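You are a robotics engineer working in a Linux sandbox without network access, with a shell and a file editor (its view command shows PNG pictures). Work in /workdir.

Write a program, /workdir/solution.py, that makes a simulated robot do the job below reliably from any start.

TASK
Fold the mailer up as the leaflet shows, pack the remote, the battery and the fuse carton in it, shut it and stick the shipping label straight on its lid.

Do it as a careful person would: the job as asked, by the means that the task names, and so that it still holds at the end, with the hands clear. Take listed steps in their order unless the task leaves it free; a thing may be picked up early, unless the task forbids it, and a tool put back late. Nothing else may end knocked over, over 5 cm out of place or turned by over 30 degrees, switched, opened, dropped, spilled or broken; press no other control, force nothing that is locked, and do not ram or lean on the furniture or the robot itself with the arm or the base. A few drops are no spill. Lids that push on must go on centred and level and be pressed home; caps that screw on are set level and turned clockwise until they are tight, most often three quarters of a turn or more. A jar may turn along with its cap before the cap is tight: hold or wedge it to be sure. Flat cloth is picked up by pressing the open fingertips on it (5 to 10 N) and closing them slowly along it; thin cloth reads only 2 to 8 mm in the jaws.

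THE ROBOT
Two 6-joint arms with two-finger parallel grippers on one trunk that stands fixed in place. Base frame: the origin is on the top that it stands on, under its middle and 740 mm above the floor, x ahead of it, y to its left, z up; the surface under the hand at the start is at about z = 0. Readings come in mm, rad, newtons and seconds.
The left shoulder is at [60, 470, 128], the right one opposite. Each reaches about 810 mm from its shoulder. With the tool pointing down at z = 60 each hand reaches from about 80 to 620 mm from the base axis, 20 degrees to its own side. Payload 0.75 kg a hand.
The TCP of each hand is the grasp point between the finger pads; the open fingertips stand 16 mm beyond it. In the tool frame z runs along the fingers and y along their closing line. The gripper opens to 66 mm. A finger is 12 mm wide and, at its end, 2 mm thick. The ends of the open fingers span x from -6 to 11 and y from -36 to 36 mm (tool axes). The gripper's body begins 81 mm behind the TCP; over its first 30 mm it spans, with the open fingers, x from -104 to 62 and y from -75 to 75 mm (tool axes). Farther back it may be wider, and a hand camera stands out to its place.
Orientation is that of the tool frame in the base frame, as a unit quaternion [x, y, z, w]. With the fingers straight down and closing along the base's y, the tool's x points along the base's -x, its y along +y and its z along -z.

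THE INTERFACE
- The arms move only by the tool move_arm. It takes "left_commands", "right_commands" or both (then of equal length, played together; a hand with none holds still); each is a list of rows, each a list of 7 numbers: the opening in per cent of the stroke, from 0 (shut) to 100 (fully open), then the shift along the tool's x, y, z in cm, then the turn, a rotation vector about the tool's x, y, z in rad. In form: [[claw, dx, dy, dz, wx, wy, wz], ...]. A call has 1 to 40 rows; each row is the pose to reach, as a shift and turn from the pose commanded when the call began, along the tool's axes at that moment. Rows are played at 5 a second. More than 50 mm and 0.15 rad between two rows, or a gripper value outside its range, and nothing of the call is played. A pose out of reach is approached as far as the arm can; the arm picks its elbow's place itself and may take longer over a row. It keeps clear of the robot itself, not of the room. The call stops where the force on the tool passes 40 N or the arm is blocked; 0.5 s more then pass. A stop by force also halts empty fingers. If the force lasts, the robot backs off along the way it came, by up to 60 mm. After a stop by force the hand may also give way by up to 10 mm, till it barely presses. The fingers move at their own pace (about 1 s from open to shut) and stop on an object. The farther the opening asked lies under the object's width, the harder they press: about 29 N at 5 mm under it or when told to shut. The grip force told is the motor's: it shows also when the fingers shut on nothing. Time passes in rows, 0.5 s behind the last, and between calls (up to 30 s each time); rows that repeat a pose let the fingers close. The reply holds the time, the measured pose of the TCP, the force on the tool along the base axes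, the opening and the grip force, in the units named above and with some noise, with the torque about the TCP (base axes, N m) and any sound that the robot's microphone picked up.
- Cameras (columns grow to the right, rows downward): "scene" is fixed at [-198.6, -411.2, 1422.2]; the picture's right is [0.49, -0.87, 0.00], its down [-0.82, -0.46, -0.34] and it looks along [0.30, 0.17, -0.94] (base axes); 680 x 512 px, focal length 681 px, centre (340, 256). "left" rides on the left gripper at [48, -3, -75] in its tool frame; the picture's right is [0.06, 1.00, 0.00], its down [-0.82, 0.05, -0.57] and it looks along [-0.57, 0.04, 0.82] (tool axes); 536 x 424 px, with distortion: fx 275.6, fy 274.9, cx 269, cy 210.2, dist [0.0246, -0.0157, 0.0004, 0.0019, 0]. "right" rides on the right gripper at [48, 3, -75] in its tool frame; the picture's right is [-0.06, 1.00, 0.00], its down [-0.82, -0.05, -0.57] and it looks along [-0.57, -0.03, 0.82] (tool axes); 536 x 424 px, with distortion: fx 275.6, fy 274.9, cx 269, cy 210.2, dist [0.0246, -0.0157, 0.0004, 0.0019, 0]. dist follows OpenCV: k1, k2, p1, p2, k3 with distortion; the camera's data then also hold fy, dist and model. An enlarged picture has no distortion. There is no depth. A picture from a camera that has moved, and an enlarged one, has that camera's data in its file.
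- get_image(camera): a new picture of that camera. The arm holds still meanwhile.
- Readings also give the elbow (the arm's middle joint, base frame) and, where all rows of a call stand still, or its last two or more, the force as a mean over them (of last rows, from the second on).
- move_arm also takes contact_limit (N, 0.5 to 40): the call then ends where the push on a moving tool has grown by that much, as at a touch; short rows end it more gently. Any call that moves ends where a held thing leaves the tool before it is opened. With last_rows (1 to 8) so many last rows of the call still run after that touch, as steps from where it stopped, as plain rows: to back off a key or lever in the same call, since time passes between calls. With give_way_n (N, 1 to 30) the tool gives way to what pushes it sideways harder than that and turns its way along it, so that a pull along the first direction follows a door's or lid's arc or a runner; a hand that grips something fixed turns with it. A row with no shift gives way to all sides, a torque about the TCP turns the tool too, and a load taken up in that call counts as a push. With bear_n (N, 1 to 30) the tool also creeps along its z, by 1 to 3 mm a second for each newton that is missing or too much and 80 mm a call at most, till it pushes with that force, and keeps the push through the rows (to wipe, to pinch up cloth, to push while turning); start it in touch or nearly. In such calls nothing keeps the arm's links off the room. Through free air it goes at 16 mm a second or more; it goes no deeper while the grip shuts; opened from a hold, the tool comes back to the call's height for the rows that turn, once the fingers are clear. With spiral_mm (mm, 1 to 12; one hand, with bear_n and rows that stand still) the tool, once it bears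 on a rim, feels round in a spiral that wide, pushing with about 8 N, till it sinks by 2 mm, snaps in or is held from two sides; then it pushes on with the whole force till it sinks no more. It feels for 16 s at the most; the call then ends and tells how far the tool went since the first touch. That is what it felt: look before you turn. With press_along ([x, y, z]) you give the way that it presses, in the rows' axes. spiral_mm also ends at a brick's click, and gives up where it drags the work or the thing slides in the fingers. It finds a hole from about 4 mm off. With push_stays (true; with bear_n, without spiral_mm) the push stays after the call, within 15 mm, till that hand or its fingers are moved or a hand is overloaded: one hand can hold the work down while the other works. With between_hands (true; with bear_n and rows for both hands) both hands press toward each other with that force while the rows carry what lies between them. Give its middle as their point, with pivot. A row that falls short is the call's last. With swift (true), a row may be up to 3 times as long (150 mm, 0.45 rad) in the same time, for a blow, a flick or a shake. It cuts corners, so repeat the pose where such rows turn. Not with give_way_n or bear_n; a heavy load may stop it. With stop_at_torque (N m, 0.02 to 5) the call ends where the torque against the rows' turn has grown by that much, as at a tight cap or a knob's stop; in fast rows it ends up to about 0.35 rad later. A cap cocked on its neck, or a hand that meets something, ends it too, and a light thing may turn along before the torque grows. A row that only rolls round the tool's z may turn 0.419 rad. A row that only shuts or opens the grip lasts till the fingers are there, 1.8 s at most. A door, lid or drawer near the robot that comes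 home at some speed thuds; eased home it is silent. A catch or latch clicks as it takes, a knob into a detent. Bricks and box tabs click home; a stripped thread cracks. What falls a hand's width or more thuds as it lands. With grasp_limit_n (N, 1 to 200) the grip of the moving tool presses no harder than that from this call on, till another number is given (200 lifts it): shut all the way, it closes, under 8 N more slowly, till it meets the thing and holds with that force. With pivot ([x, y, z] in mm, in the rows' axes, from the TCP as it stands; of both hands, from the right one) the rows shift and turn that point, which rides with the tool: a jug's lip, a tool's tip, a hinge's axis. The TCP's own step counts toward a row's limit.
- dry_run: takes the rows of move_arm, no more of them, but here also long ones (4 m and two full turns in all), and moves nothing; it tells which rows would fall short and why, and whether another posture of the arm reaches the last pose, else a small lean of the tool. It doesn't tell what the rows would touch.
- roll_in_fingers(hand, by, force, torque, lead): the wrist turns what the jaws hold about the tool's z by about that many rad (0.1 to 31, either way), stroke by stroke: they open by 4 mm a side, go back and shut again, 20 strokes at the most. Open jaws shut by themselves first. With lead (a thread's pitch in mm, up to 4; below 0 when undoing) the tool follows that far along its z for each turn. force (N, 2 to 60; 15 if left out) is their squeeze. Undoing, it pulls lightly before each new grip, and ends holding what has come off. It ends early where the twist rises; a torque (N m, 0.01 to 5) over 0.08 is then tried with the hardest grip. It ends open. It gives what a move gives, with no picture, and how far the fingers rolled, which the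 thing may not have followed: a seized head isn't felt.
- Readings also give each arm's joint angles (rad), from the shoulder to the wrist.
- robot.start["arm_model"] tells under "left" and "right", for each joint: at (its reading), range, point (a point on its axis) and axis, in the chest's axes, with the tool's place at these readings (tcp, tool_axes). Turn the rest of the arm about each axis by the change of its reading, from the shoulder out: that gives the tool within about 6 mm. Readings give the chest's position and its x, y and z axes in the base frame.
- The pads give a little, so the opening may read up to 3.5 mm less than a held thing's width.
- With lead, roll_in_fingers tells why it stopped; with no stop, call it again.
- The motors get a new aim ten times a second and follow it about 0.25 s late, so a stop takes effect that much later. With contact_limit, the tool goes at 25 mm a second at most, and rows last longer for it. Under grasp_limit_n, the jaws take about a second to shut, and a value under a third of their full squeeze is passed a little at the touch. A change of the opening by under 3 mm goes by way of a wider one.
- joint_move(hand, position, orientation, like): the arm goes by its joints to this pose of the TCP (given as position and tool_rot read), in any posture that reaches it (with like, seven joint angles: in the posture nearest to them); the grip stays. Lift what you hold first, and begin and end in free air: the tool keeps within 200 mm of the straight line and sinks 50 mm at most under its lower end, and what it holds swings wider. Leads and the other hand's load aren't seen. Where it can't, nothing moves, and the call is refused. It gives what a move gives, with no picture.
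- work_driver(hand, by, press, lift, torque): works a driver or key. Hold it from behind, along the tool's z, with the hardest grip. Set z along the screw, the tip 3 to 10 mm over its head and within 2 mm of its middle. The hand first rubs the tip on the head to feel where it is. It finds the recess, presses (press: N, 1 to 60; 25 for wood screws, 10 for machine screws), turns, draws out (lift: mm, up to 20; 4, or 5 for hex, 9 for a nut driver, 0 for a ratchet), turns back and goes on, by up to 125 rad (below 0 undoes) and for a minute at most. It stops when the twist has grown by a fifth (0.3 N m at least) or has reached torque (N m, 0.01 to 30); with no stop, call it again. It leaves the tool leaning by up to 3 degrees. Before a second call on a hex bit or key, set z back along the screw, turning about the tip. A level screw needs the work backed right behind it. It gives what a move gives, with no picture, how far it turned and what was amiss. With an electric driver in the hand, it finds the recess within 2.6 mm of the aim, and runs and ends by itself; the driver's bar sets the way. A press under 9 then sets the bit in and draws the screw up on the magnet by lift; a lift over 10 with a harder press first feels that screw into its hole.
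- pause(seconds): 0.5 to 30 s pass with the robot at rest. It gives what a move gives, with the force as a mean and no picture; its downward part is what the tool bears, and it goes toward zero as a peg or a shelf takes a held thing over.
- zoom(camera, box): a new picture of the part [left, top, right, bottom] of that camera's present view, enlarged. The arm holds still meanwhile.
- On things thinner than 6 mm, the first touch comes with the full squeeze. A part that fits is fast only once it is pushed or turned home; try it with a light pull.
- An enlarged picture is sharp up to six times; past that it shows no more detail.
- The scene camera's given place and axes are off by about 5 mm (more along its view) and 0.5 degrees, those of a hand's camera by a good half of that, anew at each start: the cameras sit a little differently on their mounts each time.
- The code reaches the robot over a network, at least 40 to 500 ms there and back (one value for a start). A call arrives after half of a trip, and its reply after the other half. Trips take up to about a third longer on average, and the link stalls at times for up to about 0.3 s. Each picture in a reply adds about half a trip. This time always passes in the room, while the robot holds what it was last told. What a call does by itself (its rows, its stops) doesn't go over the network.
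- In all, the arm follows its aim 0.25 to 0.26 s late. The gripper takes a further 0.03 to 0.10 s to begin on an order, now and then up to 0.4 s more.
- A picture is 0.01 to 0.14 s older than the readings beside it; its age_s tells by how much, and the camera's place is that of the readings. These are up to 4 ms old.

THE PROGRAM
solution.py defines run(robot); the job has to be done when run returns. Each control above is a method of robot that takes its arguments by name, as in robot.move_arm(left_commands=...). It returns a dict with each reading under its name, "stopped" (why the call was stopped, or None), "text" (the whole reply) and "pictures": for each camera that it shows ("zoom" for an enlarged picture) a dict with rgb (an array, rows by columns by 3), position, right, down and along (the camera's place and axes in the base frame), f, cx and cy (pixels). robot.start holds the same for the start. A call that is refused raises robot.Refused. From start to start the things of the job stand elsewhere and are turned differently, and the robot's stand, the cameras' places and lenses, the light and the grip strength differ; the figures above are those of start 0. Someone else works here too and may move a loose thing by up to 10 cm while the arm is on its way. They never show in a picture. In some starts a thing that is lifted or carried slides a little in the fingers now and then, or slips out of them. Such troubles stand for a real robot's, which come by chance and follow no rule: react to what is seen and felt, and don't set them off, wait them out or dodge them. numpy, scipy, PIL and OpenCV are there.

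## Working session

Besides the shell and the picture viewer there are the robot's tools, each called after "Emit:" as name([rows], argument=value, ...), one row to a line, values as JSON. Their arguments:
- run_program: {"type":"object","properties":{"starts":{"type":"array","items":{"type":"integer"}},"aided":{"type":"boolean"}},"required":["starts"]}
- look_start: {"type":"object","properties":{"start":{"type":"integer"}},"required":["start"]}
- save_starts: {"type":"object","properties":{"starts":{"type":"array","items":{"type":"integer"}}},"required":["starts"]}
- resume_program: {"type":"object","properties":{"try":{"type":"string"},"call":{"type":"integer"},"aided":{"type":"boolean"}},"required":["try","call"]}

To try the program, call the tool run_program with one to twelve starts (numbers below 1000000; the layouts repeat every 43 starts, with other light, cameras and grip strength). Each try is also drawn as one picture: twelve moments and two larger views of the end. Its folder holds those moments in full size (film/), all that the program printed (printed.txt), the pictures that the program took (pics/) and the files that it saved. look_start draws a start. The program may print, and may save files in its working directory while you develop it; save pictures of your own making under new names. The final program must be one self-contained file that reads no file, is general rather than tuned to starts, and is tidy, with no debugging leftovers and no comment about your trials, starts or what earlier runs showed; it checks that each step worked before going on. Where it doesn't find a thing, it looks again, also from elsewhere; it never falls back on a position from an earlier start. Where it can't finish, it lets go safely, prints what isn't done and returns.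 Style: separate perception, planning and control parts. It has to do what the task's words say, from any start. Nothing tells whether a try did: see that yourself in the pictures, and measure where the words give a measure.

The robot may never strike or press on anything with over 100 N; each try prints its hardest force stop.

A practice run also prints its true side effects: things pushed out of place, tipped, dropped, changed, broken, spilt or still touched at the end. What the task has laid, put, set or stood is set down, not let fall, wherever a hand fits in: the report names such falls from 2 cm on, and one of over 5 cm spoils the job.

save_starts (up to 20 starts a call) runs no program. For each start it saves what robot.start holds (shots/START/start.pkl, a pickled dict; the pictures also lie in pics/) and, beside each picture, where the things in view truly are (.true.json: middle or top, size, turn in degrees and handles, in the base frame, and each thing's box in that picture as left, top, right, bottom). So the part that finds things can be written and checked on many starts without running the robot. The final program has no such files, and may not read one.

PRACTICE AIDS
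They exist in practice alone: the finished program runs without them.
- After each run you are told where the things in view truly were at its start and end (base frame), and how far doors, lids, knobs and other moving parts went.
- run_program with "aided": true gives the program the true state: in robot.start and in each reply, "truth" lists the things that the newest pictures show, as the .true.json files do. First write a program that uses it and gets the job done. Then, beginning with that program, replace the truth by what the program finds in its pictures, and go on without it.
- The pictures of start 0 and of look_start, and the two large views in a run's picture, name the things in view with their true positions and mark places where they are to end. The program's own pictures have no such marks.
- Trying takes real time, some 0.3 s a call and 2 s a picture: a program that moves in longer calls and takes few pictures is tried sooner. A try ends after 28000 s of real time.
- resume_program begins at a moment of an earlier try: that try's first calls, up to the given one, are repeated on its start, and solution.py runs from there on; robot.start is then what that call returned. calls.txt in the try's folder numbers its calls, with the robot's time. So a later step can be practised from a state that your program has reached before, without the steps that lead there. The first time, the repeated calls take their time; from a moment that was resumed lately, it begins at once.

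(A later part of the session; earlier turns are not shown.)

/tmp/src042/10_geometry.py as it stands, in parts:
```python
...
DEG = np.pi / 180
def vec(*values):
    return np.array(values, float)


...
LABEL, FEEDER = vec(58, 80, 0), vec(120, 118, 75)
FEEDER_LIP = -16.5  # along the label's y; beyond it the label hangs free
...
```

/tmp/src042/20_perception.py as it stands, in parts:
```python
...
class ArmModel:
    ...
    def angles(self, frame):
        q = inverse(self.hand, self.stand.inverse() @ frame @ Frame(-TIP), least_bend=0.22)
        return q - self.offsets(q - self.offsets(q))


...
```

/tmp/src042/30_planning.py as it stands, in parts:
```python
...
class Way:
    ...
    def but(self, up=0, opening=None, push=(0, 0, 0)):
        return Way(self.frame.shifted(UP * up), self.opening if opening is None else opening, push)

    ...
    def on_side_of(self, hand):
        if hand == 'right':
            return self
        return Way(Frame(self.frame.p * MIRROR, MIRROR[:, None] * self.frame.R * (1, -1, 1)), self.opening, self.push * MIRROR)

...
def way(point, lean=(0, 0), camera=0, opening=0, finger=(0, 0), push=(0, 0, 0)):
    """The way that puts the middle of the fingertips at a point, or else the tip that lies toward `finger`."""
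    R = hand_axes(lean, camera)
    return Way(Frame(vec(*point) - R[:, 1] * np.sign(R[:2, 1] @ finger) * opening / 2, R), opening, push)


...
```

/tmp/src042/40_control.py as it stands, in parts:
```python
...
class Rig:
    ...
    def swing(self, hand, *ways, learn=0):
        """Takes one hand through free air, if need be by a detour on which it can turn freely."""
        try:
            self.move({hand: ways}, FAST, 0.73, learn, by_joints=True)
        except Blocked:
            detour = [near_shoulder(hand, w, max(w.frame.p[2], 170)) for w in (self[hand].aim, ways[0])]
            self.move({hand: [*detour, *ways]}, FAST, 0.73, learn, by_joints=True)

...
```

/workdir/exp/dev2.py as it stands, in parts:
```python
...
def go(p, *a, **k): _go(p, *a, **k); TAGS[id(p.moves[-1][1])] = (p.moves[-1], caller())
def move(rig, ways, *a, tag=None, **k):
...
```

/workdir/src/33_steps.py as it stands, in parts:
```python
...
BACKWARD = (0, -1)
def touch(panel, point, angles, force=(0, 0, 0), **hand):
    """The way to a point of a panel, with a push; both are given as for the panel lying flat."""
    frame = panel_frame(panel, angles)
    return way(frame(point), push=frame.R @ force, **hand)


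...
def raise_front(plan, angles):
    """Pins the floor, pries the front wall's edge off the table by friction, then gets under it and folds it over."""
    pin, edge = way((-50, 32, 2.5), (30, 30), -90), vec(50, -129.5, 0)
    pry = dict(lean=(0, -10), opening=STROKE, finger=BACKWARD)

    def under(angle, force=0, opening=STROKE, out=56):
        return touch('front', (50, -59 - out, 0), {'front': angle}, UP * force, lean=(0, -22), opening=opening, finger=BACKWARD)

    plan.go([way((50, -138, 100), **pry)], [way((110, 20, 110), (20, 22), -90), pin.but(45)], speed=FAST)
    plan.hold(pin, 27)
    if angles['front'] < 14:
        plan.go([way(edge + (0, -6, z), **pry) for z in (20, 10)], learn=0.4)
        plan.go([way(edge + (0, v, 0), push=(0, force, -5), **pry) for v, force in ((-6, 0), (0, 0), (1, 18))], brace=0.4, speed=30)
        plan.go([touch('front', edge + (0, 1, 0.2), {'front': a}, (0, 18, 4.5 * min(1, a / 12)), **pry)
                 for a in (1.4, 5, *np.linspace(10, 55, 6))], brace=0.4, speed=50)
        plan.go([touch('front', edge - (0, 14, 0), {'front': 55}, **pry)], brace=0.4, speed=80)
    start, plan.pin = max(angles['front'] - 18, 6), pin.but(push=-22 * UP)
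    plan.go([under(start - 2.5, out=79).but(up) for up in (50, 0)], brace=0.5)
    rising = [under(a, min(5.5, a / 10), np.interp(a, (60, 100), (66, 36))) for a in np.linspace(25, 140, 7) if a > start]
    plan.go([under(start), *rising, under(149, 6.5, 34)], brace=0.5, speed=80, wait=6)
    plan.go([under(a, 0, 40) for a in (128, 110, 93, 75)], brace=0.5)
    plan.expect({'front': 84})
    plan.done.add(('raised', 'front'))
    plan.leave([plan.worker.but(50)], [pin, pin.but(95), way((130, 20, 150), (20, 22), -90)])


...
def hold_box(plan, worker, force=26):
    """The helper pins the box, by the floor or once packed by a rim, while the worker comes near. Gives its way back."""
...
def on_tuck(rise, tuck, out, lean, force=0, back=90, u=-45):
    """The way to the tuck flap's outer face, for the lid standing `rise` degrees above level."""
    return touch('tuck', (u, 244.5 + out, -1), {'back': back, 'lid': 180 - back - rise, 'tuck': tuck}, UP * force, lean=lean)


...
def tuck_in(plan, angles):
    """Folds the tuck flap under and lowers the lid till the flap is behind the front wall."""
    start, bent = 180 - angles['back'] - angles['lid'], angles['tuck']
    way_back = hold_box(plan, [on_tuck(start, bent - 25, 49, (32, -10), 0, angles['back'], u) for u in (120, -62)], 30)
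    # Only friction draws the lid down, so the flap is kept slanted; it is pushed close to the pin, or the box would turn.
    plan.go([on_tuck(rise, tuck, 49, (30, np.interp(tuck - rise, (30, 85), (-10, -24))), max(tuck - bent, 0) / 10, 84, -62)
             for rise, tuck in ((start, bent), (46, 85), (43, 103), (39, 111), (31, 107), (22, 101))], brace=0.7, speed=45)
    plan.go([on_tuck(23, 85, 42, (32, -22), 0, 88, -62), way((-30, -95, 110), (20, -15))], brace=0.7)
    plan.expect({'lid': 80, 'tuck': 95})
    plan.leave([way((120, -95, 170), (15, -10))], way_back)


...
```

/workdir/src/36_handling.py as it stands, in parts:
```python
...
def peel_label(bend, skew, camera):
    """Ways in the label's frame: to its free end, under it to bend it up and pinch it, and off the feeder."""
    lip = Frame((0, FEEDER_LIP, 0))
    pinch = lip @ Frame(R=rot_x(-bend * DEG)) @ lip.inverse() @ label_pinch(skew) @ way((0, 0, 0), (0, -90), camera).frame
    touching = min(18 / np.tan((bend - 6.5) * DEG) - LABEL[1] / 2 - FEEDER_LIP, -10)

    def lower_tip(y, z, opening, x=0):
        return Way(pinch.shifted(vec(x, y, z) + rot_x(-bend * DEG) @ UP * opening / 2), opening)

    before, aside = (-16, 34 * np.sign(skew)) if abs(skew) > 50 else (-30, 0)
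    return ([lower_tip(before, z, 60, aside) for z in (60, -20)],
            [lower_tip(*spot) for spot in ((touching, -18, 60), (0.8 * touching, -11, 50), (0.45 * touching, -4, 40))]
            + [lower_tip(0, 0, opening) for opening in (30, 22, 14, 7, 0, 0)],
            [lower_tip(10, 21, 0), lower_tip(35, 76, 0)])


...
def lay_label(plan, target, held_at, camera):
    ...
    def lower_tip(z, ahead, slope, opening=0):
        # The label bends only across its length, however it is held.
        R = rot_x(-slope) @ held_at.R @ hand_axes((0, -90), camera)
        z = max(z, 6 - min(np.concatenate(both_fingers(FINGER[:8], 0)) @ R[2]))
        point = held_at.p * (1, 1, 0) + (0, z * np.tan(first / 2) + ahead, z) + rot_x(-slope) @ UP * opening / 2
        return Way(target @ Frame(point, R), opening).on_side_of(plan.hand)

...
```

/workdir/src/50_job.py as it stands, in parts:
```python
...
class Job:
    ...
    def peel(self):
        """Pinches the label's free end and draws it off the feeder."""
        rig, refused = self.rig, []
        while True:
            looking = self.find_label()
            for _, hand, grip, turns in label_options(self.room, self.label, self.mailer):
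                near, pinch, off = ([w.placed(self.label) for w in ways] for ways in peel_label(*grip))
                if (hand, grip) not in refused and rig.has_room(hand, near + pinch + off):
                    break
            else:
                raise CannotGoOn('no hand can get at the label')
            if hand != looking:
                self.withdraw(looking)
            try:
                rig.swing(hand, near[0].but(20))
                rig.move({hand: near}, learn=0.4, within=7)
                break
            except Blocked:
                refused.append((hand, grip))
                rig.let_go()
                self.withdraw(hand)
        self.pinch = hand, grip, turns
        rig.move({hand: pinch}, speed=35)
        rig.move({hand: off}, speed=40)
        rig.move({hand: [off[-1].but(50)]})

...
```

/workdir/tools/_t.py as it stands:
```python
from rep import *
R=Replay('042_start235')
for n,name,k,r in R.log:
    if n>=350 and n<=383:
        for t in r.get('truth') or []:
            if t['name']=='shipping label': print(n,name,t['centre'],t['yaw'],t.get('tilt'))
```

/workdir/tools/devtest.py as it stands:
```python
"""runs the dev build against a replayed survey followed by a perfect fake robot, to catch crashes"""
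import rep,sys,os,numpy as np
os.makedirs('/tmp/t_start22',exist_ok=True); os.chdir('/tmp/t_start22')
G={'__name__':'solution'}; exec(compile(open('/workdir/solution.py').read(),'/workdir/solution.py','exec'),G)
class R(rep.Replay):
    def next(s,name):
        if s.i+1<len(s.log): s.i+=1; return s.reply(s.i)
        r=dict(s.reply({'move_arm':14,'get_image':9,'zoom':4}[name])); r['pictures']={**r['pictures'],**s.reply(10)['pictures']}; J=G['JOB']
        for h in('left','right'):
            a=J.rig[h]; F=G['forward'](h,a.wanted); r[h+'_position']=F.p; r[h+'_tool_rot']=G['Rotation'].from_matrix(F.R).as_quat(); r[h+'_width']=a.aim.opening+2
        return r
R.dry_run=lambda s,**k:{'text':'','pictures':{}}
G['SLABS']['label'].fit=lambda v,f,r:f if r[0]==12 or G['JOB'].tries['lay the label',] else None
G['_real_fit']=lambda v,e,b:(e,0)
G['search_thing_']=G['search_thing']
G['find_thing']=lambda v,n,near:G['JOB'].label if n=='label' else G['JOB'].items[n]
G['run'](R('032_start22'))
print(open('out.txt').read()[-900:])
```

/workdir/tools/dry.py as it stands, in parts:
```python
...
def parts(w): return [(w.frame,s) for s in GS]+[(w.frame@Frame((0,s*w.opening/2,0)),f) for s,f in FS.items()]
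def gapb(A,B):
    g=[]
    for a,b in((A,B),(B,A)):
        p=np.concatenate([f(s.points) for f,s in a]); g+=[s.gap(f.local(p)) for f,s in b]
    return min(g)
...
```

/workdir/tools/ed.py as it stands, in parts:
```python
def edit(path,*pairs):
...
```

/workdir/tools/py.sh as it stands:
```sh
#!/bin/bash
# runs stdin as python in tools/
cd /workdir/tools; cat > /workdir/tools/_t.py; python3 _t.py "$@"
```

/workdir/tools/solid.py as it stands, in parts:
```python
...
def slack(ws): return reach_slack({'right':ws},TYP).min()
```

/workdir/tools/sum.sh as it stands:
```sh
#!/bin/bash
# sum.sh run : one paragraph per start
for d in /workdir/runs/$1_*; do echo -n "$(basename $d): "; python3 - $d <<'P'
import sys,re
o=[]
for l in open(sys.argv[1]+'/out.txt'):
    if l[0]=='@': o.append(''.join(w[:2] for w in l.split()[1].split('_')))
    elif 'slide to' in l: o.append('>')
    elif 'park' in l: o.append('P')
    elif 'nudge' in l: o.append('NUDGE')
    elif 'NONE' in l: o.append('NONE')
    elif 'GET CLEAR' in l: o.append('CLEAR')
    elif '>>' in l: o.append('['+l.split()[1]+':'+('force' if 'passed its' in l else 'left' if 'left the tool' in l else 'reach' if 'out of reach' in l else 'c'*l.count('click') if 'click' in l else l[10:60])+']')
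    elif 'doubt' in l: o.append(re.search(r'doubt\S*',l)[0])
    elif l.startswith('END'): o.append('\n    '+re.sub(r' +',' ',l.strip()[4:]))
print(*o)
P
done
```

```bash
cd /workdir; tools/py.sh <<'E'
from ed import edit
edit('src/33_steps.py',
("""    way_back = hold_box(plan, [on_tuck(start, bent - 25, 49, (32, -10), 0, angles['back'], u) for u in (120, -62)], 30)
""","""    if start > 47:
        way_back = hold_box(plan, [on_tuck(start + 14, 0, 0, (32, 0), 0, angles['back'], u) for u in (120, -55)], 30)
        plan.go([on_tuck(rise, 0, -10, (32, 0), force, 85, -55) for rise, force in ((start, 0), (42, 2), (30, 2), (50, 0))],
                brace=0.7, speed=80)
        start = 44
        plan.go([on_tuck(start, bent - 25, 49, (32, -10), 0, 85, -62)])
    else:
        way_back = hold_box(plan, [on_tuck(start, bent - 25, 49, (32, -10), 0, angles['back'], u) for u in (120, -62)], 30)
"""))
edit('src/36_handling.py',
("""    touching = min(18 / np.tan((bend - 6.5) * DEG) - LABEL[1] / 2 - FEEDER_LIP, -10)
""","""    depth = min(60 * np.cos(bend * DEG) - 6, 18)  # of the lower fingertip, with the upper one clear of the feeder
    touching = min(depth / np.tan((bend - 6.5) * DEG) - LABEL[1] / 2 - FEEDER_LIP, -10)
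"""),
("for z in (60, -20)],","for z in (60, -depth - 2)],"),
("[lower_tip(*spot) for spot in ((touching, -18, 60), (0.8 * touching, -11, 50), (0.45 * touching, -4, 40))]",
 "[lower_tip(y * touching, -z * depth, opening) for y, z, opening in ((1, 1, 60), (0.8, 0.6, 50), (0.45, 0.22, 40))]"),
("z * np.tan(first / 2) + ahead, z)","z * np.tan(first / 2) + ahead - 6, z)"))
edit('src/50_job.py',
("""                rig.swing(hand, near[0].but(20))
                rig.move({hand: near}, learn=0.4, within=7)
""","""                rig.swing(hand, near[0].but(20), near[0], learn=0.5)
                rig.move({hand: [near[1].but(30)]}, learn=0.5)
                rig.move({hand: near[1:]}, learn=0.4, within=7)
"""),
("""        rig.move({hand: off}, speed=40)
""","""        if rig[hand].width > 4:  # the upper finger has caught on the feeder
            for opening in (rig[hand].width + 4, 0):
                rig.move({hand: [pinch[-1].but(4, opening)]})
        rig.move({hand: off}, speed=40)
"""))
E
./mk.sh exp/dev2.py exp/m.py; cd tools; (timeout 550 python3 devtest.py | grep -v '^$' | tail -3 | cut -c1-150) & python3 dry.py 34 13 2>&1 | tail -30 | cut -c1-170; wait
```

```text
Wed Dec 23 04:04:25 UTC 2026
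  #423 14s (285,0,-97.0) d(0,0,-0.0)  ERR(45,-2,-7.6) F86 B86 L95 oR90 rR87 iR93 beR90 oL90 rL87 iL93 beL90 feL90 wL91
@423 inspect
END 14s real 49s  | rem[-221  251    8] 164 t0 bat[-345   31    8] -37 t0 fus[-231 -124    8] 40 t0 shi[410 -20  75] 18 t0
   ! raise_front: plan.go([under(start), *rising, under(149, 6.5, 34 ->  HANDS 3
34 STATION[255  60 -97] path41 cage11/11 slide raise_fro(l15) raise_bac(r13) fold_ears(l6) STATION[ 240  -90 -104] path47 slide fold_ears(r11) break_sid(l16) roll_side(l1
   ! raise_front: plan.go([under(start), *rising, under(149, 6.5, 34 ->  HANDS 3
13 STATION[300  60 -69] path3 cage16/16 slide PARK rem[467 372] slide raise_fro(r29) STATION[255  90 -76] path25 slide raise_bac(l13) fold_ears(l16) STATION[270  30 -83] 
```

```bash
cd /workdir; sed -n 40,100p tools/dry.py | cut -c1-220; cat tools/solid.py | head -40; grep -n "GRIPPER\b" -A8 src/10_geometry.py | head -30
```

```text
    g=min([gapb(parts(a),parts(b)) for (a,_),(b,_) in list(zip(*P.values()))[::-2] if np.linalg.norm(a.frame.p-b.frame.p)<330]+[99])
    if g<(15 if V else 6): o+=f' HANDS {g:.0f}'
    for h in ways:
        Q=np.array([q for _,q in P[h]])
        for j in range(6):
            if Q[:,j].min()<[-3,-1.75,.3,-3,.17,-3][j] or Q[:,j].max()>JOINT_HIGH[j]+.03: o+=f' {h[0]}q{j} {Q[:,j].min():.2f}..{Q[:,j].max():.2f}'
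        if len(Q)>1 and np.abs(np.diff(Q,axis=0)).max()>.6: o+=f' {h[0]}jump {np.abs(np.diff(Q,axis=0)).max():.2f}'
        pts=np.concatenate([w.points() for w,_ in P[h]])
        for n in('tall','plates','bases','shoulders','feeder','upper arms'):
            g=ROOM.only(n).gaps(pts).min()
            if g<4 and not(n=='feeder' and stage=='stick'): o+=f' {h[0]}:{n} {g:.0f}'
        m=job.mailer
        for n in PANELS:
            c=n; mv=False
            while c: mv|=c in moving; c=PANELS[c][0]
            fr=panel_frame(n,m.angles)
            if mv or np.allclose(fr.R,np.eye(3)) or (moving and not V): continue
            if PS[n].gap((m.frame@fr).local(pts))>25: continue
            g=min(gapb(parts(w),[(m.frame@fr,PS[n])]) for w,_ in P[h])
            if g<(3 if V else 0): o+=f' {h[0]}:{n} {g:.0f}'
    if o:
        f=[f for f in traceback.extract_stack() if f.filename=='solution.py'][-1]
        print('   !',WHERE[0] if f.name=='perform' else f.name+': '+LINES[f.lineno-1].strip()[:45],'->',o)
Rig.move=move; WHERE=['']; TAG={}
og=Plan.go
def go(p,*a,**k):
    og(p,*a,**k); f=sys._getframe(1)
    while f.f_code.co_name in('hold','leave'): f=f.f_back
    TAG[id(p.moves[-1][0])]=(p,f.f_code.co_name+': '+LINES[f.f_lineno-1].strip()[:50])
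Plan.go=go; op=Rig.perform
def perform(rig,moves,frame=Frame()):
    for mv in moves:
        p,WHERE[0]=TAG.get(id(mv[0]),(None,'slide')); moving.clear()
        moving.update(['x']+[k for k,v in p.result.items() if abs(v-job.mailer.angles[k])>20] if p else ['floor']); op(rig,[mv],frame)
    moving.clear(); LOG.append(WHERE[0].split(':')[0][:9]+(f'({p.hand[0]}{job.room.slack(p.ways(),pose_of(job.mailer.frame)[None])[0]:.0f})' if p else '')); return True
Rig.perform=perform
fit_mailer=lambda v,e,b:(e,0); Rig.look=lambda *a:None; Job.calibrate=lambda *a:None
find_in_box=lambda *a:None; SLABS['label'].fit=lambda v,f,r:f if r[0]==12 or job.tries['lay the label',] else None
def find_thing(v,n,near): return job.label if n=='label' else job.items[n]
def spy(name,fmt):
    f=globals()[name]
    def g(*a,**k):
        t=time.time(); r=f(*a,**k); LOG.append(fmt(r,*a)+(f'[{time.time()-t:.1f}s]' if V else '')); return r
    globals()[name]=g
spy('best_station',lambda r,*a:f'STATION{r*(1,1,1/DEG)}'); spy('parking_place',lambda r,*a:f'PARK {a[1][:3]}{r.p[:2]}')
spy('label_options',lambda r,*a:f'LABEL {r[0][0]:.0f}{r[0][1:]}' if r else 'NOLABEL'); spy('cage',lambda r,ro,p:f'cage{r[0]}/{len(p)-1}')
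spy('nudges',lambda r,ro,n,i:f'NUDGE{r[0][0]:.0f}'); spy('slide_path',lambda r,ro,m,g:f'path{ro.without(*ITEMS).gaps(carried(m.points(),r[2:])).min():.0f}')
for n in map(int,[a for a in sys.argv[1:] if a!='-v']):
    fake=Fake(n); job=Job(fake); T=truth(n); F=lambda k,z=0:on_table(*T[k]['centre'][:2],T[k]['yaw']*DEG,z); LOG=[]; TAG.clear()
    job.mailer=Mailer(F('mailer')); job.items={k:F(k) for k in ITEMS}; job.label=F('shipping label',75)
    g=map_grid(0); v=job.rig.scene; tab=clear_table([v])
    ys,xs=np.nonzero(cv2.morphologyEx(tab.astype('u1'),cv2.MORPH_OPEN,np.ones((5,5)))); clear=cv2.fillConvexPoly(np.zeros(MAP_SHAPE,'u1'),cv2.convexHull(np.c_[xs,ys].astype('i4')),1)>0
    if n not in(5,37): clear|=(g[...,0]>-80)&(g[...,0]<690)&(abs(g[...,1])<560)
    if 'leaflet' in T: clear&=~map_area(F('leaflet')(rectangle(T['leaflet']['size'])))
    else:
        w=cv2.morphologyEx((v.from_above((v.brightness>105)&~v.table&~v.card,g)&((g[...,0]>440)|(g[...,0]<0))).astype('u1'),cv2.MORPH_CLOSE,np.ones((25,25)))>0; clear&=~w
    job.fixed=job.rig.room=fixtures(clear,job.mailer,job.items,job.label); ROOM=job.room
    try:
        for stage in('set_up','fold','pack','fold','stick','fold','inspect'): getattr(job,stage)()
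    except (CannotGoOn,Blocked) as e: LOG.append('FAIL '+str(e))
    print(n,' '.join(LOG).replace('.]',']').replace('. ',' '),f't={fake.t:.0f} calls={fake.n}',flush=True)
from rep import *
_d=open('/workdir/tools/dry.py').read(); exec(_d[_d.index('class Solid'):_d.index('class Fake')])
TYP=BEST_STATION+corners((-40,30),(-80,80),np.array((-10,10))*DEG)
def pgap(w,A,n): return gapb(parts(w),[(panel_frame(n,A),PS[n])])
def slack(ws): return reach_slack({'right':ws},TYP).min()
137:GRIPPER = [corners((-21, 15), (-75, 75), (-114, -90)), corners((-33, 33), (-33, 33), (-235, -114)),
138-           corners((15, 59), (-23, 23), (-130, -85)),
139-           np.r_[corners([-107], (-24, 24), (-155, -115)), corners([-30], (-45, 45), (-150, -115))]]
140:FINGER_WIRE, GRIPPER_WIRE = wire(FINGER, 25), np.concatenate([wire(part, 40) for part in GRIPPER])
141-
142-
143-def both_fingers(points, opening):
144-    return [(points + (0, opening / 2, 0)) * (1, s, 1) for s in (1, -1)]
145-
146-
147-# ---- The loose things. An item's frame lies on the table, with x along its short side.
148-ITEMS = {'remote': vec(48, 100, 16), 'battery': vec(40, 66, 16), 'fuse carton': vec(42, 60, 16)}
```

```bash
cd /workdir; tools/py.sh <<'E'
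from solid import *
def under(angle,opening,lean=(0,-22),u=50): return touch('front',(u,-115,0),{'front':angle},lean=lean,opening=opening,finger=BACKWARD)
N='rail body cam dummy f+ f-'.split()
def rep(w,p):
    p=p.on_side_of('left'); g=sorted((round(gapb([a],[b])),N[i],N[j]) for i,a in enumerate(parts(w)) for j,b in enumerate(parts(p)))[:3]; return g
for pin in ((-50,32),(-50,40),(-50,46),(-42,40)):
  for lean in((30,30),(30,36)):
    p=way((*pin,2.5),lean,-90); print(pin,lean,rep(under(149,34),p),round(slack([p])))
E
```

```text
(-50, 32) (30, 30) [(3, 'f-', 'cam'), (15, 'f-', 'f-'), (22, 'f-', 'f+')] -67
(-50, 32) (30, 36) [(9, 'f-', 'cam'), (19, 'f-', 'f-'), (23, 'f-', 'f+')] -82
(-50, 40) (30, 30) [(7, 'f-', 'cam'), (22, 'f-', 'f-'), (23, 'rail', 'cam')] -73
(-50, 40) (30, 36) [(15, 'f-', 'cam'), (24, 'f-', 'f-'), (26, 'f-', 'f+')] -88
(-50, 46) (30, 30) [(12, 'f-', 'cam'), (24, 'rail', 'cam'), (27, 'f-', 'f-')] -78
(-50, 46) (30, 36) [(20, 'f-', 'cam'), (29, 'rail', 'cam'), (30, 'f-', 'f+')] -93
(-42, 40) (30, 30) [(9, 'f-', 'cam'), (22, 'f-', 'f-'), (28, 'f-', 'f+')] -68
(-42, 40) (30, 36) [(16, 'f-', 'cam'), (24, 'f-', 'f-'), (29, 'f-', 'f+')] -83
```

```bash
cd /workdir; tools/py.sh <<'E'
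from ed import edit
edit('src/33_steps.py',
("pin, edge = way((-50, 32, 2.5), (30, 30), -90), vec(50, -129.5, 0)","pin, edge = way((-45, 43, 2.5), (30, 32), -90), vec(45, -129.5, 0)"),
("touch('front', (50, -59 - out, 0)","touch('front', (45, -59 - out, 0)"),
("way((50, -138, 100), **pry)","way((45, -138, 100), **pry)"))
E
./mk.sh exp/dev2.py exp/m.py; cat tools/dryall.sh; (tools/dryall.sh >/dev/null 2>&1 &)
```

```text
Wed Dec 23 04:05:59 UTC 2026
#!/bin/bash
cd /workdir; (timeout 1500 python3 tools/dry.py $(seq 0 2 42) > /tmp/d0.txt 2>&1 & timeout 1500 python3 tools/dry.py $(seq 1 2 42) > /tmp/d1.txt 2>&1; wait)
grep -hv '^   !' /tmp/d0.txt /tmp/d1.txt | sort -n | python3 -c "
import sys,re
for l in sys.stdin:
    if not l[0].isdigit(): print(l.rstrip()); continue
    print(l.split()[0],*re.findall(r'path-\d+|NUDGE\S+|cage\S+|\w+\([lr]-\d+\)|FAIL.*',l),'tows',l.count('slide')-l.count('cage'),'park',l.count('PARK'),re.sub(r\"[' ]|ight|eft\",'',(re.findall(r'LABEL.*?\d\)(?= )',l)+[''])[0][5:]),end=' | ')
"
```

Emit:
run_program(starts=[185,249,264,265,266,267,273,277,280,281,282,283], aided=true)

```text
start 185: the program ran to its end; ended at 963 s after 390 calls; force stops 0; side effects: none; picture: runs/043_start185/film.png
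truly, at the start (base frame, mm): mailer middle [183.0, 47.0, 2.0], turned -107.0 degrees; remote middle [447.0, 333.0, 8.0], turned 2.0 degrees; mailer inside top [187.0, 46.0, 3.0], turned -107.0 degrees; battery middle [196.0, 446.0, 8.0], turned -145.0 degrees; fuse carton middle [331.0, 398.0, 8.0], turned 68.0 degrees; shipping label middle [181.0, -285.0, 75.0], turned -124.0 degrees; mailer back wall middle [274.0, 18.0, 2.0], turned to -0.0 degrees (shut 90.0, open 0.0); mailer lid middle [362.0, -9.0, 2.0], turned to -0.0 degrees (shut 90.0, open 0.0); mailer right back ear middle [236.0, -97.0, 2.0], turned to 0.0 degrees (shut 90.0, open 0.0); mailer right lid wing middle [328.0, -118.0, 2.0], turned to 0.0 degrees (shut 90.0, open 0.0); mailer left back ear middle [308.0, 135.0, 2.0], turned to 0.0 degrees (shut 90.0, open 0.0); mailer left lid wing middle [396.0, 99.0, 2.0], turned to 0.0 degrees (shut 90.0, open 0.0); mailer tuck flap middle [447.0, -36.0, 2.0], turned to -0.0 degrees (shut 90.0, open 0.0); mailer right outer wall middle [143.0, -81.0, 2.0], turned to -0.0 degrees (shut 90.0, open 0.0); mailer left outer wall middle [223.0, 175.0, 2.0], turned to -0.0 degrees (shut 90.0, open 0.0); mailer right wall top middle [132.0, -118.0, 2.0], turned to 0.0 degrees (shut 90.0, open 0.0)
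truly, at the end (base frame, mm): mailer middle [336.0, 41.0, 2.0], turned -84.0 degrees; remote middle [337.0, 99.0, 11.0], turned -85.0 degrees; mailer inside top [340.0, 42.0, 3.0], turned -84.0 degrees; battery middle [343.0, -11.0, 11.0], turned 96.0 degrees; fuse carton middle [338.0, 42.0, 11.0], turned -84.0 degrees; shipping label middle [348.0, 25.0, 72.0], turned -84.0 degrees; mailer left wall top middle [326.0, 136.0, 73.0], turned to 84.1 degrees (shut 90.0, open 0.0); mailer right wall top middle [346.0, -53.0, 72.0], turned to 94.0 degrees (shut 90.0, open 0.0); mailer left outer wall middle [326.0, 139.0, 37.0], turned to 89.6 degrees (shut 90.0, open 0.0); mailer left lid wing middle [336.0, 127.0, 44.0], turned to 93.3 degrees (shut 90.0, open 0.0); mailer right outer wall middle [346.0, -57.0, 37.0], turned to 89.6 degrees (shut 90.0, open 0.0); mailer right lid wing middle [354.0, -45.0, 43.0], turned to 89.2 degrees (shut 90.0, open 0.0); mailer left back ear middle [361.0, 140.0, 38.0], turned to 89.5 degrees (shut 90.0, open 0.0); mailer right back ear middle [381.0, -49.0, 38.0], turned to 89.5 degrees (shut 90.0, open 0.0); mailer left inner wall middle [326.0, 132.0, 38.0], turned to 95.3 degrees (shut 90.0, open 0.0); mailer right inner wall middle [345.0, -50.0, 37.0], turned to 85.4 degrees (shut 90.0, open 0.0)
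truly, parts that move: mailer back wall turns from 90 (shut) to 0 (open) degrees: -0 at the start, -0 to 91.1 on the way, 85.3 at the end; mailer lid turns from 90 (shut) to 0 (open) degrees: -0 at the start, -41.8 to 97.3 on the way, 97.3 at the end; mailer right back ear turns from 90 (shut) to 0 (open) degrees: 0 at the start, -11.6 to 135.6 on the way, 89.5 at the end; mailer right lid wing turns from 90 (shut) to 0 (open) degrees: 0 at the start, 0 to 160.6 on the way, 89.2 at the end; mailer left back ear turns from 90 (shut) to 0 (open) degrees: 0 at the start, -1 to 141.1 on the way, 89.5 at the end; mailer left lid wing turns from 90 (shut) to 0 (open) degrees: 0 at the start, 0 to 168.8 on the way, 93.3 at the end; mailer tuck flap turns from 90 (shut) to 0 (open) degrees: -0 at the start, -15.5 to 108.1 on the way, 81.7 at the end; mailer right outer wall turns from 90 (shut) to 0 (open) degrees: -0 at the start, -0.1 to 90.4 on the way, 89.6 at the end

start 249: the program ran to its end; ended at 630 s after 249 calls; force stops 2, the hardest at 45 N; side effects: none; picture: runs/043_start249/film.png
truly, at the start (base frame, mm): mailer middle [291.0, 26.0, 2.0], turned -98.0 degrees; remote middle [431.0, 317.0, 8.0], turned -80.0 degrees; mailer inside top [295.0, 25.0, 3.0], turned -98.0 degrees; battery middle [92.0, 327.0, 8.0], turned 167.0 degrees; fuse carton middle [294.0, 371.0, 8.0], turned 133.0 degrees; shipping label middle [406.0, -232.0, 75.0], turned -113.0 degrees; mailer back wall middle [385.0, 13.0, 2.0], turned to -0.0 degrees (shut 90.0, open 0.0); mailer right back ear middle [367.0, -107.0, 2.0], turned to 0.0 degrees (shut 90.0, open 0.0); mailer right outer wall middle [273.0, -107.0, 2.0], turned to -0.0 degrees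 (shut 90.0, open 0.0); mailer lid middle [477.0, 1.0, 2.0], turned to -0.0 degrees (shut 90.0, open 0.0); mailer right lid wing middle [461.0, -111.0, 2.0], turned to 0.0 degrees (shut 90.0, open 0.0); mailer right wall top middle [268.0, -145.0, 2.0], turned to 0.0 degrees (shut 90.0, open 0.0); mailer front wall middle [197.0, 39.0, 2.0], turned to 0.0 degrees (shut 90.0, open 0.0); mailer left back ear middle [399.0, 134.0, 2.0], turned to 0.0 degrees (shut 90.0, open 0.0); mailer right inner wall middle [263.0, -183.0, 2.0], turned to 0.0 degrees (shut 90.0, open 0.0); mailer right front ear middle [182.0, -82.0, 2.0], turned to -0.0 degrees (shut 90.0, open 0.0)
truly, at the end (base frame, mm): mailer middle [308.0, 124.0, 2.0], turned -94.0 degrees; remote middle [431.0, 317.0, 8.0], turned -80.0 degrees; mailer inside top [312.0, 123.0, 3.0], turned -94.0 degrees; battery middle [92.0, 327.0, 8.0], turned 167.0 degrees; fuse carton middle [294.0, 412.0, 8.0], turned 134.0 degrees; shipping label middle [406.0, -232.0, 75.0], turned -113.0 degrees; mailer left lid wing middle [384.0, 232.0, 130.0], turned to 5.9 degrees (shut 90.0, open 0.0); mailer right lid wing middle [369.0, 5.0, 130.0], turned to 0.3 degrees (shut 90.0, open 0.0); mailer right inner wall middle [298.0, -20.0, 92.0], turned to 0.7 degrees (shut 90.0, open 0.0); mailer tuck flap middle [385.0, 118.0, 218.0], turned to 0.4 degrees (shut 90.0, open 0.0); mailer left wall top middle [315.0, 219.0, 73.0], turned to 81.5 degrees (shut 90.0, open 0.0); mailer right wall top middle [297.0, -25.0, 54.0], turned to 54.3 degrees (shut 90.0, open 0.0); mailer lid middle [378.0, 119.0, 130.0], turned to -0.1 degrees (shut 90.0, open 0.0); mailer left outer wall middle [316.0, 222.0, 37.0], turned to 89.6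 degrees (shut 90.0, open 0.0); mailer left back ear middle [351.0, 216.0, 38.0], turned to 89.5 degrees (shut 90.0, open 0.0); mailer left inner wall middle [315.0, 215.0, 39.0], turned to 97.8 degrees (shut 90.0, open 0.0)
truly, parts that move: mailer back wall turns from 90 (shut) to 0 (open) degrees: -0 at the start, -0 to 90.4 on the way, 85.8 at the end; mailer right back ear turns from 90 (shut) to 0 (open) degrees: 0 at the start, -6.9 to 138.6 on the way, 81.3 at the end; mailer right outer wall turns from 90 (shut) to 0 (open) degrees: -0 at the start, -2.3 to 81.9 on the way, 43.5 at the end; mailer lid turns from 90 (shut) to 0 (open) degrees: -0 at the start, -0.7 to 14.9 on the way, -0.1 at the end; mailer right lid wing turns from 90 (shut) to 0 (open) degrees: 0 at the start, 0 to 0.4 on the way, 0.3 at the end; mailer right wall top turns from 90 (shut) to 0 (open) degrees: 0 at the start, -0.3 to 102 on the way, 54.3 at the end; mailer front wall turns from 90 (shut) to 0 (open) degrees: 0 at the start, 0 to 145.2 on the way, 88.2 at the end; mailer left back ear turns from 90 (shut) to 0 (open) degrees: 0 at the start, -1.1 to 138.6 on the way, 89.5 at the end
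Stopped: this kept failing: roll side right. Not done: folding the mailer, packing the items, shutting the lid, sticking the label on, pressing the label down, checking the parcel.

start 264: the program ran to its end; ended at 900 s after 358 calls; force stops 0; side effects: none; picture: runs/043_start264/film.png
truly, at the start (base frame, mm): mailer middle [259.0, -40.0, 2.0], turned -114.0 degrees; remote middle [314.0, 311.0, 8.0], turned -72.0 degrees; mailer inside top [263.0, -42.0, 3.0], turned -114.0 degrees; battery middle [81.0, 213.0, 8.0], turned -50.0 degrees; fuse carton middle [253.0, 478.0, 8.0], turned -109.0 degrees; shipping label middle [413.0, -357.0, 75.0], turned -79.0 degrees; mailer back wall middle [346.0, -79.0, 2.0], turned to -0.0 degrees (shut 90.0, open 0.0); mailer left back ear middle [394.0, 33.0, 2.0], turned to 0.0 degrees (shut 90.0, open 0.0); mailer lid middle [430.0, -116.0, 2.0], turned to -0.0 degrees (shut 90.0, open 0.0); mailer left outer wall middle [314.0, 82.0, 2.0], turned to -0.0 degrees (shut 90.0, open 0.0); mailer left lid wing middle [477.0, -13.0, 2.0], turned to 0.0 degrees (shut 90.0, open 0.0); mailer left wall top middle [330.0, 118.0, 2.0], turned to 0.0 degrees (shut 90.0, open 0.0); mailer right back ear middle [295.0, -189.0, 2.0], turned to 0.0 degrees (shut 90.0, open 0.0); mailer front wall middle [173.0, -2.0, 2.0], turned to 0.0 degrees (shut 90.0, open 0.0); mailer left inner wall middle [345.0, 153.0, 2.0], turned to 0.0 degrees (shut 90.0, open 0.0); mailer right lid wing middle [384.0, -220.0, 2.0], turned to 0.0 degrees (shut 90.0, open 0.0)
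truly, at the end (base frame, mm): mailer middle [331.0, 45.0, 2.0], turned -83.0 degrees; remote middle [331.0, 97.0, 11.0], turned 97.0 degrees; mailer inside top [335.0, 45.0, 3.0], turned -83.0 degrees; battery middle [341.0, -9.0, 11.0], turned 99.0 degrees; fuse carton middle [335.0, 41.0, 11.0], turned 97.0 degrees; shipping label middle [342.0, 28.0, 72.0], turned -83.0 degrees; mailer left wall top middle [319.0, 139.0, 73.0], turned to 83.8 degrees (shut 90.0, open 0.0); mailer right wall top middle [342.0, -50.0, 72.0], turned to 92.3 degrees (shut 90.0, open 0.0); mailer left outer wall middle [319.0, 142.0, 37.0], turned to 89.6 degrees (shut 90.0, open 0.0); mailer left back ear middle [355.0, 143.0, 38.0], turned to 89.5 degrees (shut 90.0, open 0.0); mailer left lid wing middle [329.0, 129.0, 44.0], turned to 95.7 degrees (shut 90.0, open 0.0); mailer left inner wall middle [319.0, 135.0, 38.0], turned to 95.6 degrees (shut 90.0, open 0.0); mailer right outer wall middle [343.0, -53.0, 37.0], turned to 89.6 degrees (shut 90.0, open 0.0); mailer right lid wing middle [351.0, -41.0, 43.0], turned to 89.2 degrees (shut 90.0, open 0.0); mailer right back ear middle [378.0, -45.0, 38.0], turned to 89.5 degrees (shut 90.0, open 0.0); mailer left front ear middle [285.0, 135.0, 37.0], turned to 89.5 degrees (shut 90.0, open 0.0)
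truly, parts that move: mailer back wall turns from 90 (shut) to 0 (open) degrees: -0 at the start, -0 to 91.1 on the way, 84.7 at the end; mailer left back ear turns from 90 (shut) to 0 (open) degrees: 0 at the start, -1 to 138.4 on the way, 89.5 at the end; mailer lid turns from 90 (shut) to 0 (open) degrees: -0 at the start, -41.2 to 97.7 on the way, 97.6 at the end; mailer left outer wall turns from 90 (shut) to 0 (open) degrees: -0 at the start, -0 to 90.4 on the way, 89.6 at the end; mailer left lid wing turns from 90 (shut) to 0 (open) degrees: 0 at the start, 0 to 171.6 on the way, 95.7 at the end; mailer left wall top turns from 90 (shut) to 0 (open) degrees: 0 at the start, 0 to 95.5 on the way, 83.8 at the end; mailer right back ear turns from 90 (shut) to 0 (open) degrees: 0 at the start, -11 to 136.3 on the way, 89.5 at the end; mailer front wall turns from 90 (shut) to 0 (open) degrees: 0 at the start, 0 to 143.3 on the way, 87 at the end

start 265: the program ran to its end; ended at 1091 s after 474 calls; force stops 2, the hardest at 40 N; side effects: return label is still touched; picture: runs/043_start265/film.png
truly, at the start (base frame, mm): mailer middle [240.0, 69.0, 2.0], turned -101.0 degrees; remote middle [493.0, 274.0, 8.0], turned -126.0 degrees; mailer inside top [244.0, 68.0, 3.0], turned -101.0 degrees; battery middle [283.0, 412.0, 8.0], turned 12.0 degrees; fuse carton middle [461.0, 392.0, 8.0], turned -159.0 degrees; shipping label middle [121.0, -270.0, 75.0], turned -123.0 degrees; leaflet middle [504.0, -337.0, 133.0], turned -94.0 degrees; mailer left inner wall middle [279.0, 276.0, 2.0], turned to 0.0 degrees (shut 90.0, open 0.0); mailer left wall top middle [272.0, 239.0, 2.0], turned to 0.0 degrees (shut 90.0, open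 0.0); label feeder middle [157.0, -294.0, 38.0], turned -123.0 degrees; mailer left outer wall middle [265.0, 201.0, 2.0], turned to -0.0 degrees (shut 90.0, open 0.0); mailer left back ear middle [354.0, 171.0, 2.0], turned to 0.0 degrees (shut 90.0, open 0.0); mailer left front ear middle [171.0, 206.0, 2.0], turned to -0.0 degrees (shut 90.0, open 0.0); mailer left lid wing middle [445.0, 146.0, 2.0], turned to 0.0 degrees (shut 90.0, open 0.0); mailer right inner wall middle [201.0, -138.0, 2.0], turned to 0.0 degrees (shut 90.0, open 0.0); mailer right lid wing middle [403.0, -77.0, 2.0], turned to 0.0 degrees (shut 90.0, open 0.0)
truly, at the end (base frame, mm): mailer middle [269.0, 61.0, 2.0], turned -93.0 degrees; shipping label middle [302.0, 302.0, 217.0], turned 92.0 degrees; mailer right wall top middle [264.0, -34.0, 72.0], turned to 94.5 degrees (shut 90.0, open 0.0); mailer left wall top middle [274.0, 156.0, 73.0], turned to 84.8 degrees (shut 90.0, open 0.0); mailer right lid wing middle [273.0, -27.0, 43.0], turned to 89.2 degrees (shut 90.0, open 0.0); mailer right outer wall middle [264.0, -38.0, 37.0], turned to 89.6 degrees (shut 90.0, open 0.0); mailer right inner wall middle [264.0, -31.0, 37.0], turned to 84.9 degrees (shut 90.0, open 0.0); mailer right front ear middle [230.0, -33.0, 37.0], turned to 89.5 degrees (shut 90.0, open 0.0); mailer right back ear middle [299.0, -36.0, 38.0], turned to 89.5 degrees (shut 90.0, open 0.0); mailer left outer wall middle [274.0, 159.0, 37.0], turned to 89.6 degrees (shut 90.0, open 0.0); mailer left lid wing middle [282.0, 145.0, 44.0], turned to 94.8 degrees (shut 90.0, open 0.0); mailer left inner wall middle [273.0, 152.0, 38.0], turned to 94.6 degrees (shut 90.0, open 0.0); mailer left front ear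 middle [240.0, 157.0, 37.0], turned to 89.5 degrees (shut 90.0, open 0.0); mailer left back ear middle [309.0, 154.0, 38.0], turned to 89.5 degrees (shut 90.0, open 0.0); mailer lid middle [276.0, 60.0, 70.0], turned to 97.1 degrees (shut 90.0, open 0.0); label feeder middle [157.0, -294.0, 38.0], turned -123.0 degrees
truly, parts that move: mailer left inner wall turns from 90 (shut) to 0 (open) degrees: 0 at the start, -0.2 to 104.9 on the way, 94.6 at the end; mailer left wall top turns from 90 (shut) to 0 (open) degrees: 0 at the start, -0.1 to 97.3 on the way, 84.8 at the end; mailer left outer wall turns from 90 (shut) to 0 (open) degrees: -0 at the start, -0 to 90.4 on the way, 89.6 at the end; mailer left back ear turns from 90 (shut) to 0 (open) degrees: 0 at the start, -0.9 to 138.4 on the way, 89.5 at the end; mailer left front ear turns from 90 (shut) to 0 (open) degrees: -0 at the start, -16.9 to 146.4 on the way, 89.5 at the end; mailer left lid wing turns from 90 (shut) to 0 (open) degrees: 0 at the start, 0 to 171.7 on the way, 94.8 at the end; mailer right inner wall turns from 90 (shut) to 0 (open) degrees: 0 at the start, 0 to 110.8 on the way, 84.9 at the end; mailer right lid wing turns from 90 (shut) to 0 (open) degrees: 0 at the start, 0 to 161.5 on the way, 89.2 at the end
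Stopped: this kept failing: press label right. Not done: pressing the label down, checking the parcel.

start 266: the program ran to its end; ended at 983 s after 403 calls; force stops 0; side effects: none; picture: runs/043_start266/film.png
truly, at the start (base frame, mm): mailer middle [218.0, 16.0, 2.0], turned -113.0 degrees; remote middle [427.0, 257.0, 8.0], turned 73.0 degrees; mailer inside top [222.0, 14.0, 3.0], turned -113.0 degrees; battery middle [175.0, 257.0, 8.0], turned -135.0 degrees; fuse carton middle [360.0, 409.0, 8.0], turned 161.0 degrees; shipping label middle [284.0, -417.0, 75.0], turned -102.0 degrees; mailer lid middle [391.0, -58.0, 2.0], turned to -0.0 degrees (shut 90.0, open 0.0); mailer back wall middle [305.0, -22.0, 2.0], turned to -0.0 degrees (shut 90.0, open 0.0); mailer left lid wing middle [435.0, 46.0, 2.0], turned to 0.0 degrees (shut 90.0, open 0.0); mailer left back ear middle [352.0, 91.0, 2.0], turned to 0.0 degrees (shut 90.0, open 0.0); mailer right lid wing middle [346.0, -162.0, 2.0], turned to 0.0 degrees (shut 90.0, open 0.0); mailer tuck flap middle [473.0, -93.0, 2.0], turned to -0.0 degrees (shut 90.0, open 0.0); mailer right back ear middle [256.0, -133.0, 2.0], turned to 0.0 degrees (shut 90.0, open 0.0); mailer left outer wall middle [271.0, 139.0, 2.0], turned to -0.0 degrees (shut 90.0, open 0.0); mailer right outer wall middle [166.0, -108.0, 2.0], turned to -0.0 degrees (shut 90.0, open 0.0); mailer left wall top middle [286.0, 175.0, 2.0], turned to 0.0 degrees (shut 90.0, open 0.0)
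truly, at the end (base frame, mm): mailer middle [264.0, 36.0, 2.0], turned -101.0 degrees; remote middle [282.0, 87.0, 11.0], turned -102.0 degrees; mailer inside top [268.0, 35.0, 3.0], turned -101.0 degrees; battery middle [257.0, -23.0, 11.0], turned 80.0 degrees; fuse carton middle [264.0, 31.0, 11.0], turned -102.0 degrees; shipping label middle [271.0, 19.0, 72.0], turned 78.0 degrees; mailer right wall top middle [246.0, -57.0, 72.0], turned to 94.7 degrees (shut 90.0, open 0.0); mailer left wall top middle [283.0, 130.0, 73.0], turned to 82.6 degrees (shut 90.0, open 0.0); mailer right lid wing middle [256.0, -51.0, 43.0], turned to 89.2 degrees (shut 90.0, open 0.0); mailer right outer wall middle [245.0, -60.0, 37.0], turned to 89.6 degrees (shut 90.0, open 0.0); mailer right back ear middle [281.0, -64.0, 38.0], turned to 89.5 degrees (shut 90.0, open 0.0); mailer left outer wall middle [284.0, 133.0, 37.0], turned to 89.6 degrees (shut 90.0, open 0.0); mailer left lid wing middle [290.0, 119.0, 44.0], turned to 92.9 degrees (shut 90.0, open 0.0); mailer left back ear middle [318.0, 123.0, 38.0], turned to 89.5 degrees (shut 90.0, open 0.0); mailer right inner wall middle [247.0, -53.0, 37.0], turned to 84.8 degrees (shut 90.0, open 0.0); mailer left inner wall middle [282.0, 126.0, 38.0], turned to 96.7 degrees (shut 90.0, open 0.0)
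truly, parts that move: mailer lid turns from 90 (shut) to 0 (open) degrees: -0 at the start, -20.3 to 97.2 on the way, 97.2 at the end; mailer back wall turns from 90 (shut) to 0 (open) degrees: -0 at the start, -0 to 91.1 on the way, 85.1 at the end; mailer left lid wing turns from 90 (shut) to 0 (open) degrees: 0 at the start, 0 to 168.6 on the way, 92.9 at the end; mailer left back ear turns from 90 (shut) to 0 (open) degrees: 0 at the start, -1.1 to 137.1 on the way, 89.5 at the end; mailer right lid wing turns from 90 (shut) to 0 (open) degrees: 0 at the start, 0 to 160.4 on the way, 89.2 at the end; mailer tuck flap turns from 90 (shut) to 0 (open) degrees: -0 at the start, -2.1 to 107.7 on the way, 81.9 at the end; mailer right back ear turns from 90 (shut) to 0 (open) degrees: 0 at the start, -6.9 to 142.4 on the way, 89.5 at the end; mailer left outer wall turns from 90 (shut) to 0 (open) degrees: -0 at the start, -0 to 90.4 on the way, 89.6 at the end

start 267: the program ran to its end; ended at 922 s after 399 calls; force stops 0; side effects: none; picture: runs/043_start267/film.png
truly, at the start (base frame, mm): mailer middle [269.0, 60.0, 2.0], turned -78.0 degrees; remote middle [398.0, 462.0, 8.0], turned -37.0 degrees; mailer inside top [273.0, 61.0, 3.0], turned -78.0 degrees; battery middle [125.0, 290.0, 8.0], turned -126.0 degrees; fuse carton middle [331.0, 358.0, 8.0], turned -14.0 degrees; shipping label middle [330.0, -294.0, 75.0], turned -95.0 degrees; label feeder middle [373.0, -298.0, 38.0], turned -95.0 degrees; leaflet middle [619.0, -288.0, 133.0], turned -104.0 degrees; mailer left inner wall middle [224.0, 266.0, 2.0], turned to 0.0 degrees (shut 90.0, open 0.0); mailer left wall top middle [232.0, 229.0, 2.0], turned to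 0.0 degrees (shut 90.0, open 0.0); mailer left back ear middle [334.0, 198.0, 2.0], turned to 0.0 degrees (shut 90.0, open 0.0); mailer left outer wall middle [241.0, 191.0, 2.0], turned to -0.0 degrees (shut 90.0, open 0.0); mailer left lid wing middle [428.0, 210.0, 2.0], turned to 0.0 degrees (shut 90.0, open 0.0); mailer left front ear middle [152.0, 159.0, 2.0], turned to -0.0 degrees (shut 90.0, open 0.0); mailer right inner wall middle [313.0, -146.0, 2.0], turned to 0.0 degrees (shut 90.0, open 0.0); mailer right wall top middle [305.0, -109.0, 2.0], turned to 0.0 degrees (shut 90.0, open 0.0)
truly, at the end (base frame, mm): mailer middle [331.0, 51.0, 2.0], turned -83.0 degrees; remote middle [330.0, 102.0, 11.0], turned 95.0 degrees; mailer inside top [335.0, 51.0, 3.0], turned -83.0 degrees; battery middle [338.0, -4.0, 11.0], turned 98.0 degrees; fuse carton middle [333.0, 46.0, 11.0], turned 96.0 degrees; shipping label middle [345.0, 32.0, 72.0], turned -84.0 degrees; mailer right wall top middle [342.0, -44.0, 73.0], turned to 86.5 degrees (shut 90.0, open 0.0); mailer left wall top middle [320.0, 146.0, 73.0], turned to 86.9 degrees (shut 90.0, open 0.0); label feeder middle [372.0, -298.0, 38.0], turned -95.0 degrees; mailer right outer wall middle [343.0, -47.0, 37.0], turned to 89.6 degrees (shut 90.0, open 0.0); mailer right lid wing middle [351.0, -35.0, 43.0], turned to 89.2 degrees (shut 90.0, open 0.0); mailer left outer wall middle [320.0, 149.0, 37.0], turned to 89.6 degrees (shut 90.0, open 0.0); mailer right back ear middle [378.0, -39.0, 38.0], turned to 89.5 degrees (shut 90.0, open 0.0); mailer left back ear middle [356.0, 150.0, 38.0], turned to 89.5 degrees (shut 90.0, open 0.0); mailer left lid wing middle [331.0, 136.0, 43.0], turned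 to 95.1 degrees (shut 90.0, open 0.0); mailer right inner wall middle [342.0, -40.0, 38.0], turned to 92.9 degrees (shut 90.0, open 0.0)
truly, parts that move: mailer left inner wall turns from 90 (shut) to 0 (open) degrees: 0 at the start, -0.1 to 98.6 on the way, 92.5 at the end; mailer left wall top turns from 90 (shut) to 0 (open) degrees: 0 at the start, 0 to 99.5 on the way, 86.9 at the end; mailer left back ear turns from 90 (shut) to 0 (open) degrees: 0 at the start, -1 to 140.1 on the way, 89.5 at the end; mailer left outer wall turns from 90 (shut) to 0 (open) degrees: -0 at the start, -0 to 90.4 on the way, 89.6 at the end; mailer left lid wing turns from 90 (shut) to 0 (open) degrees: 0 at the start, 0 to 172 on the way, 95.1 at the end; mailer left front ear turns from 90 (shut) to 0 (open) degrees: -0 at the start, -20.4 to 146.2 on the way, 89.5 at the end; mailer right inner wall turns from 90 (shut) to 0 (open) degrees: 0 at the start, 0 to 99.5 on the way, 92.9 at the end; mailer right wall top turns from 90 (shut) to 0 (open) degrees: 0 at the start, -0.2 to 95.8 on the way, 86.5 at the end

start 273: the program ran to its end; ended at 960 s after 359 calls; force stops 0; side effects: none; picture: runs/043_start273/film.png
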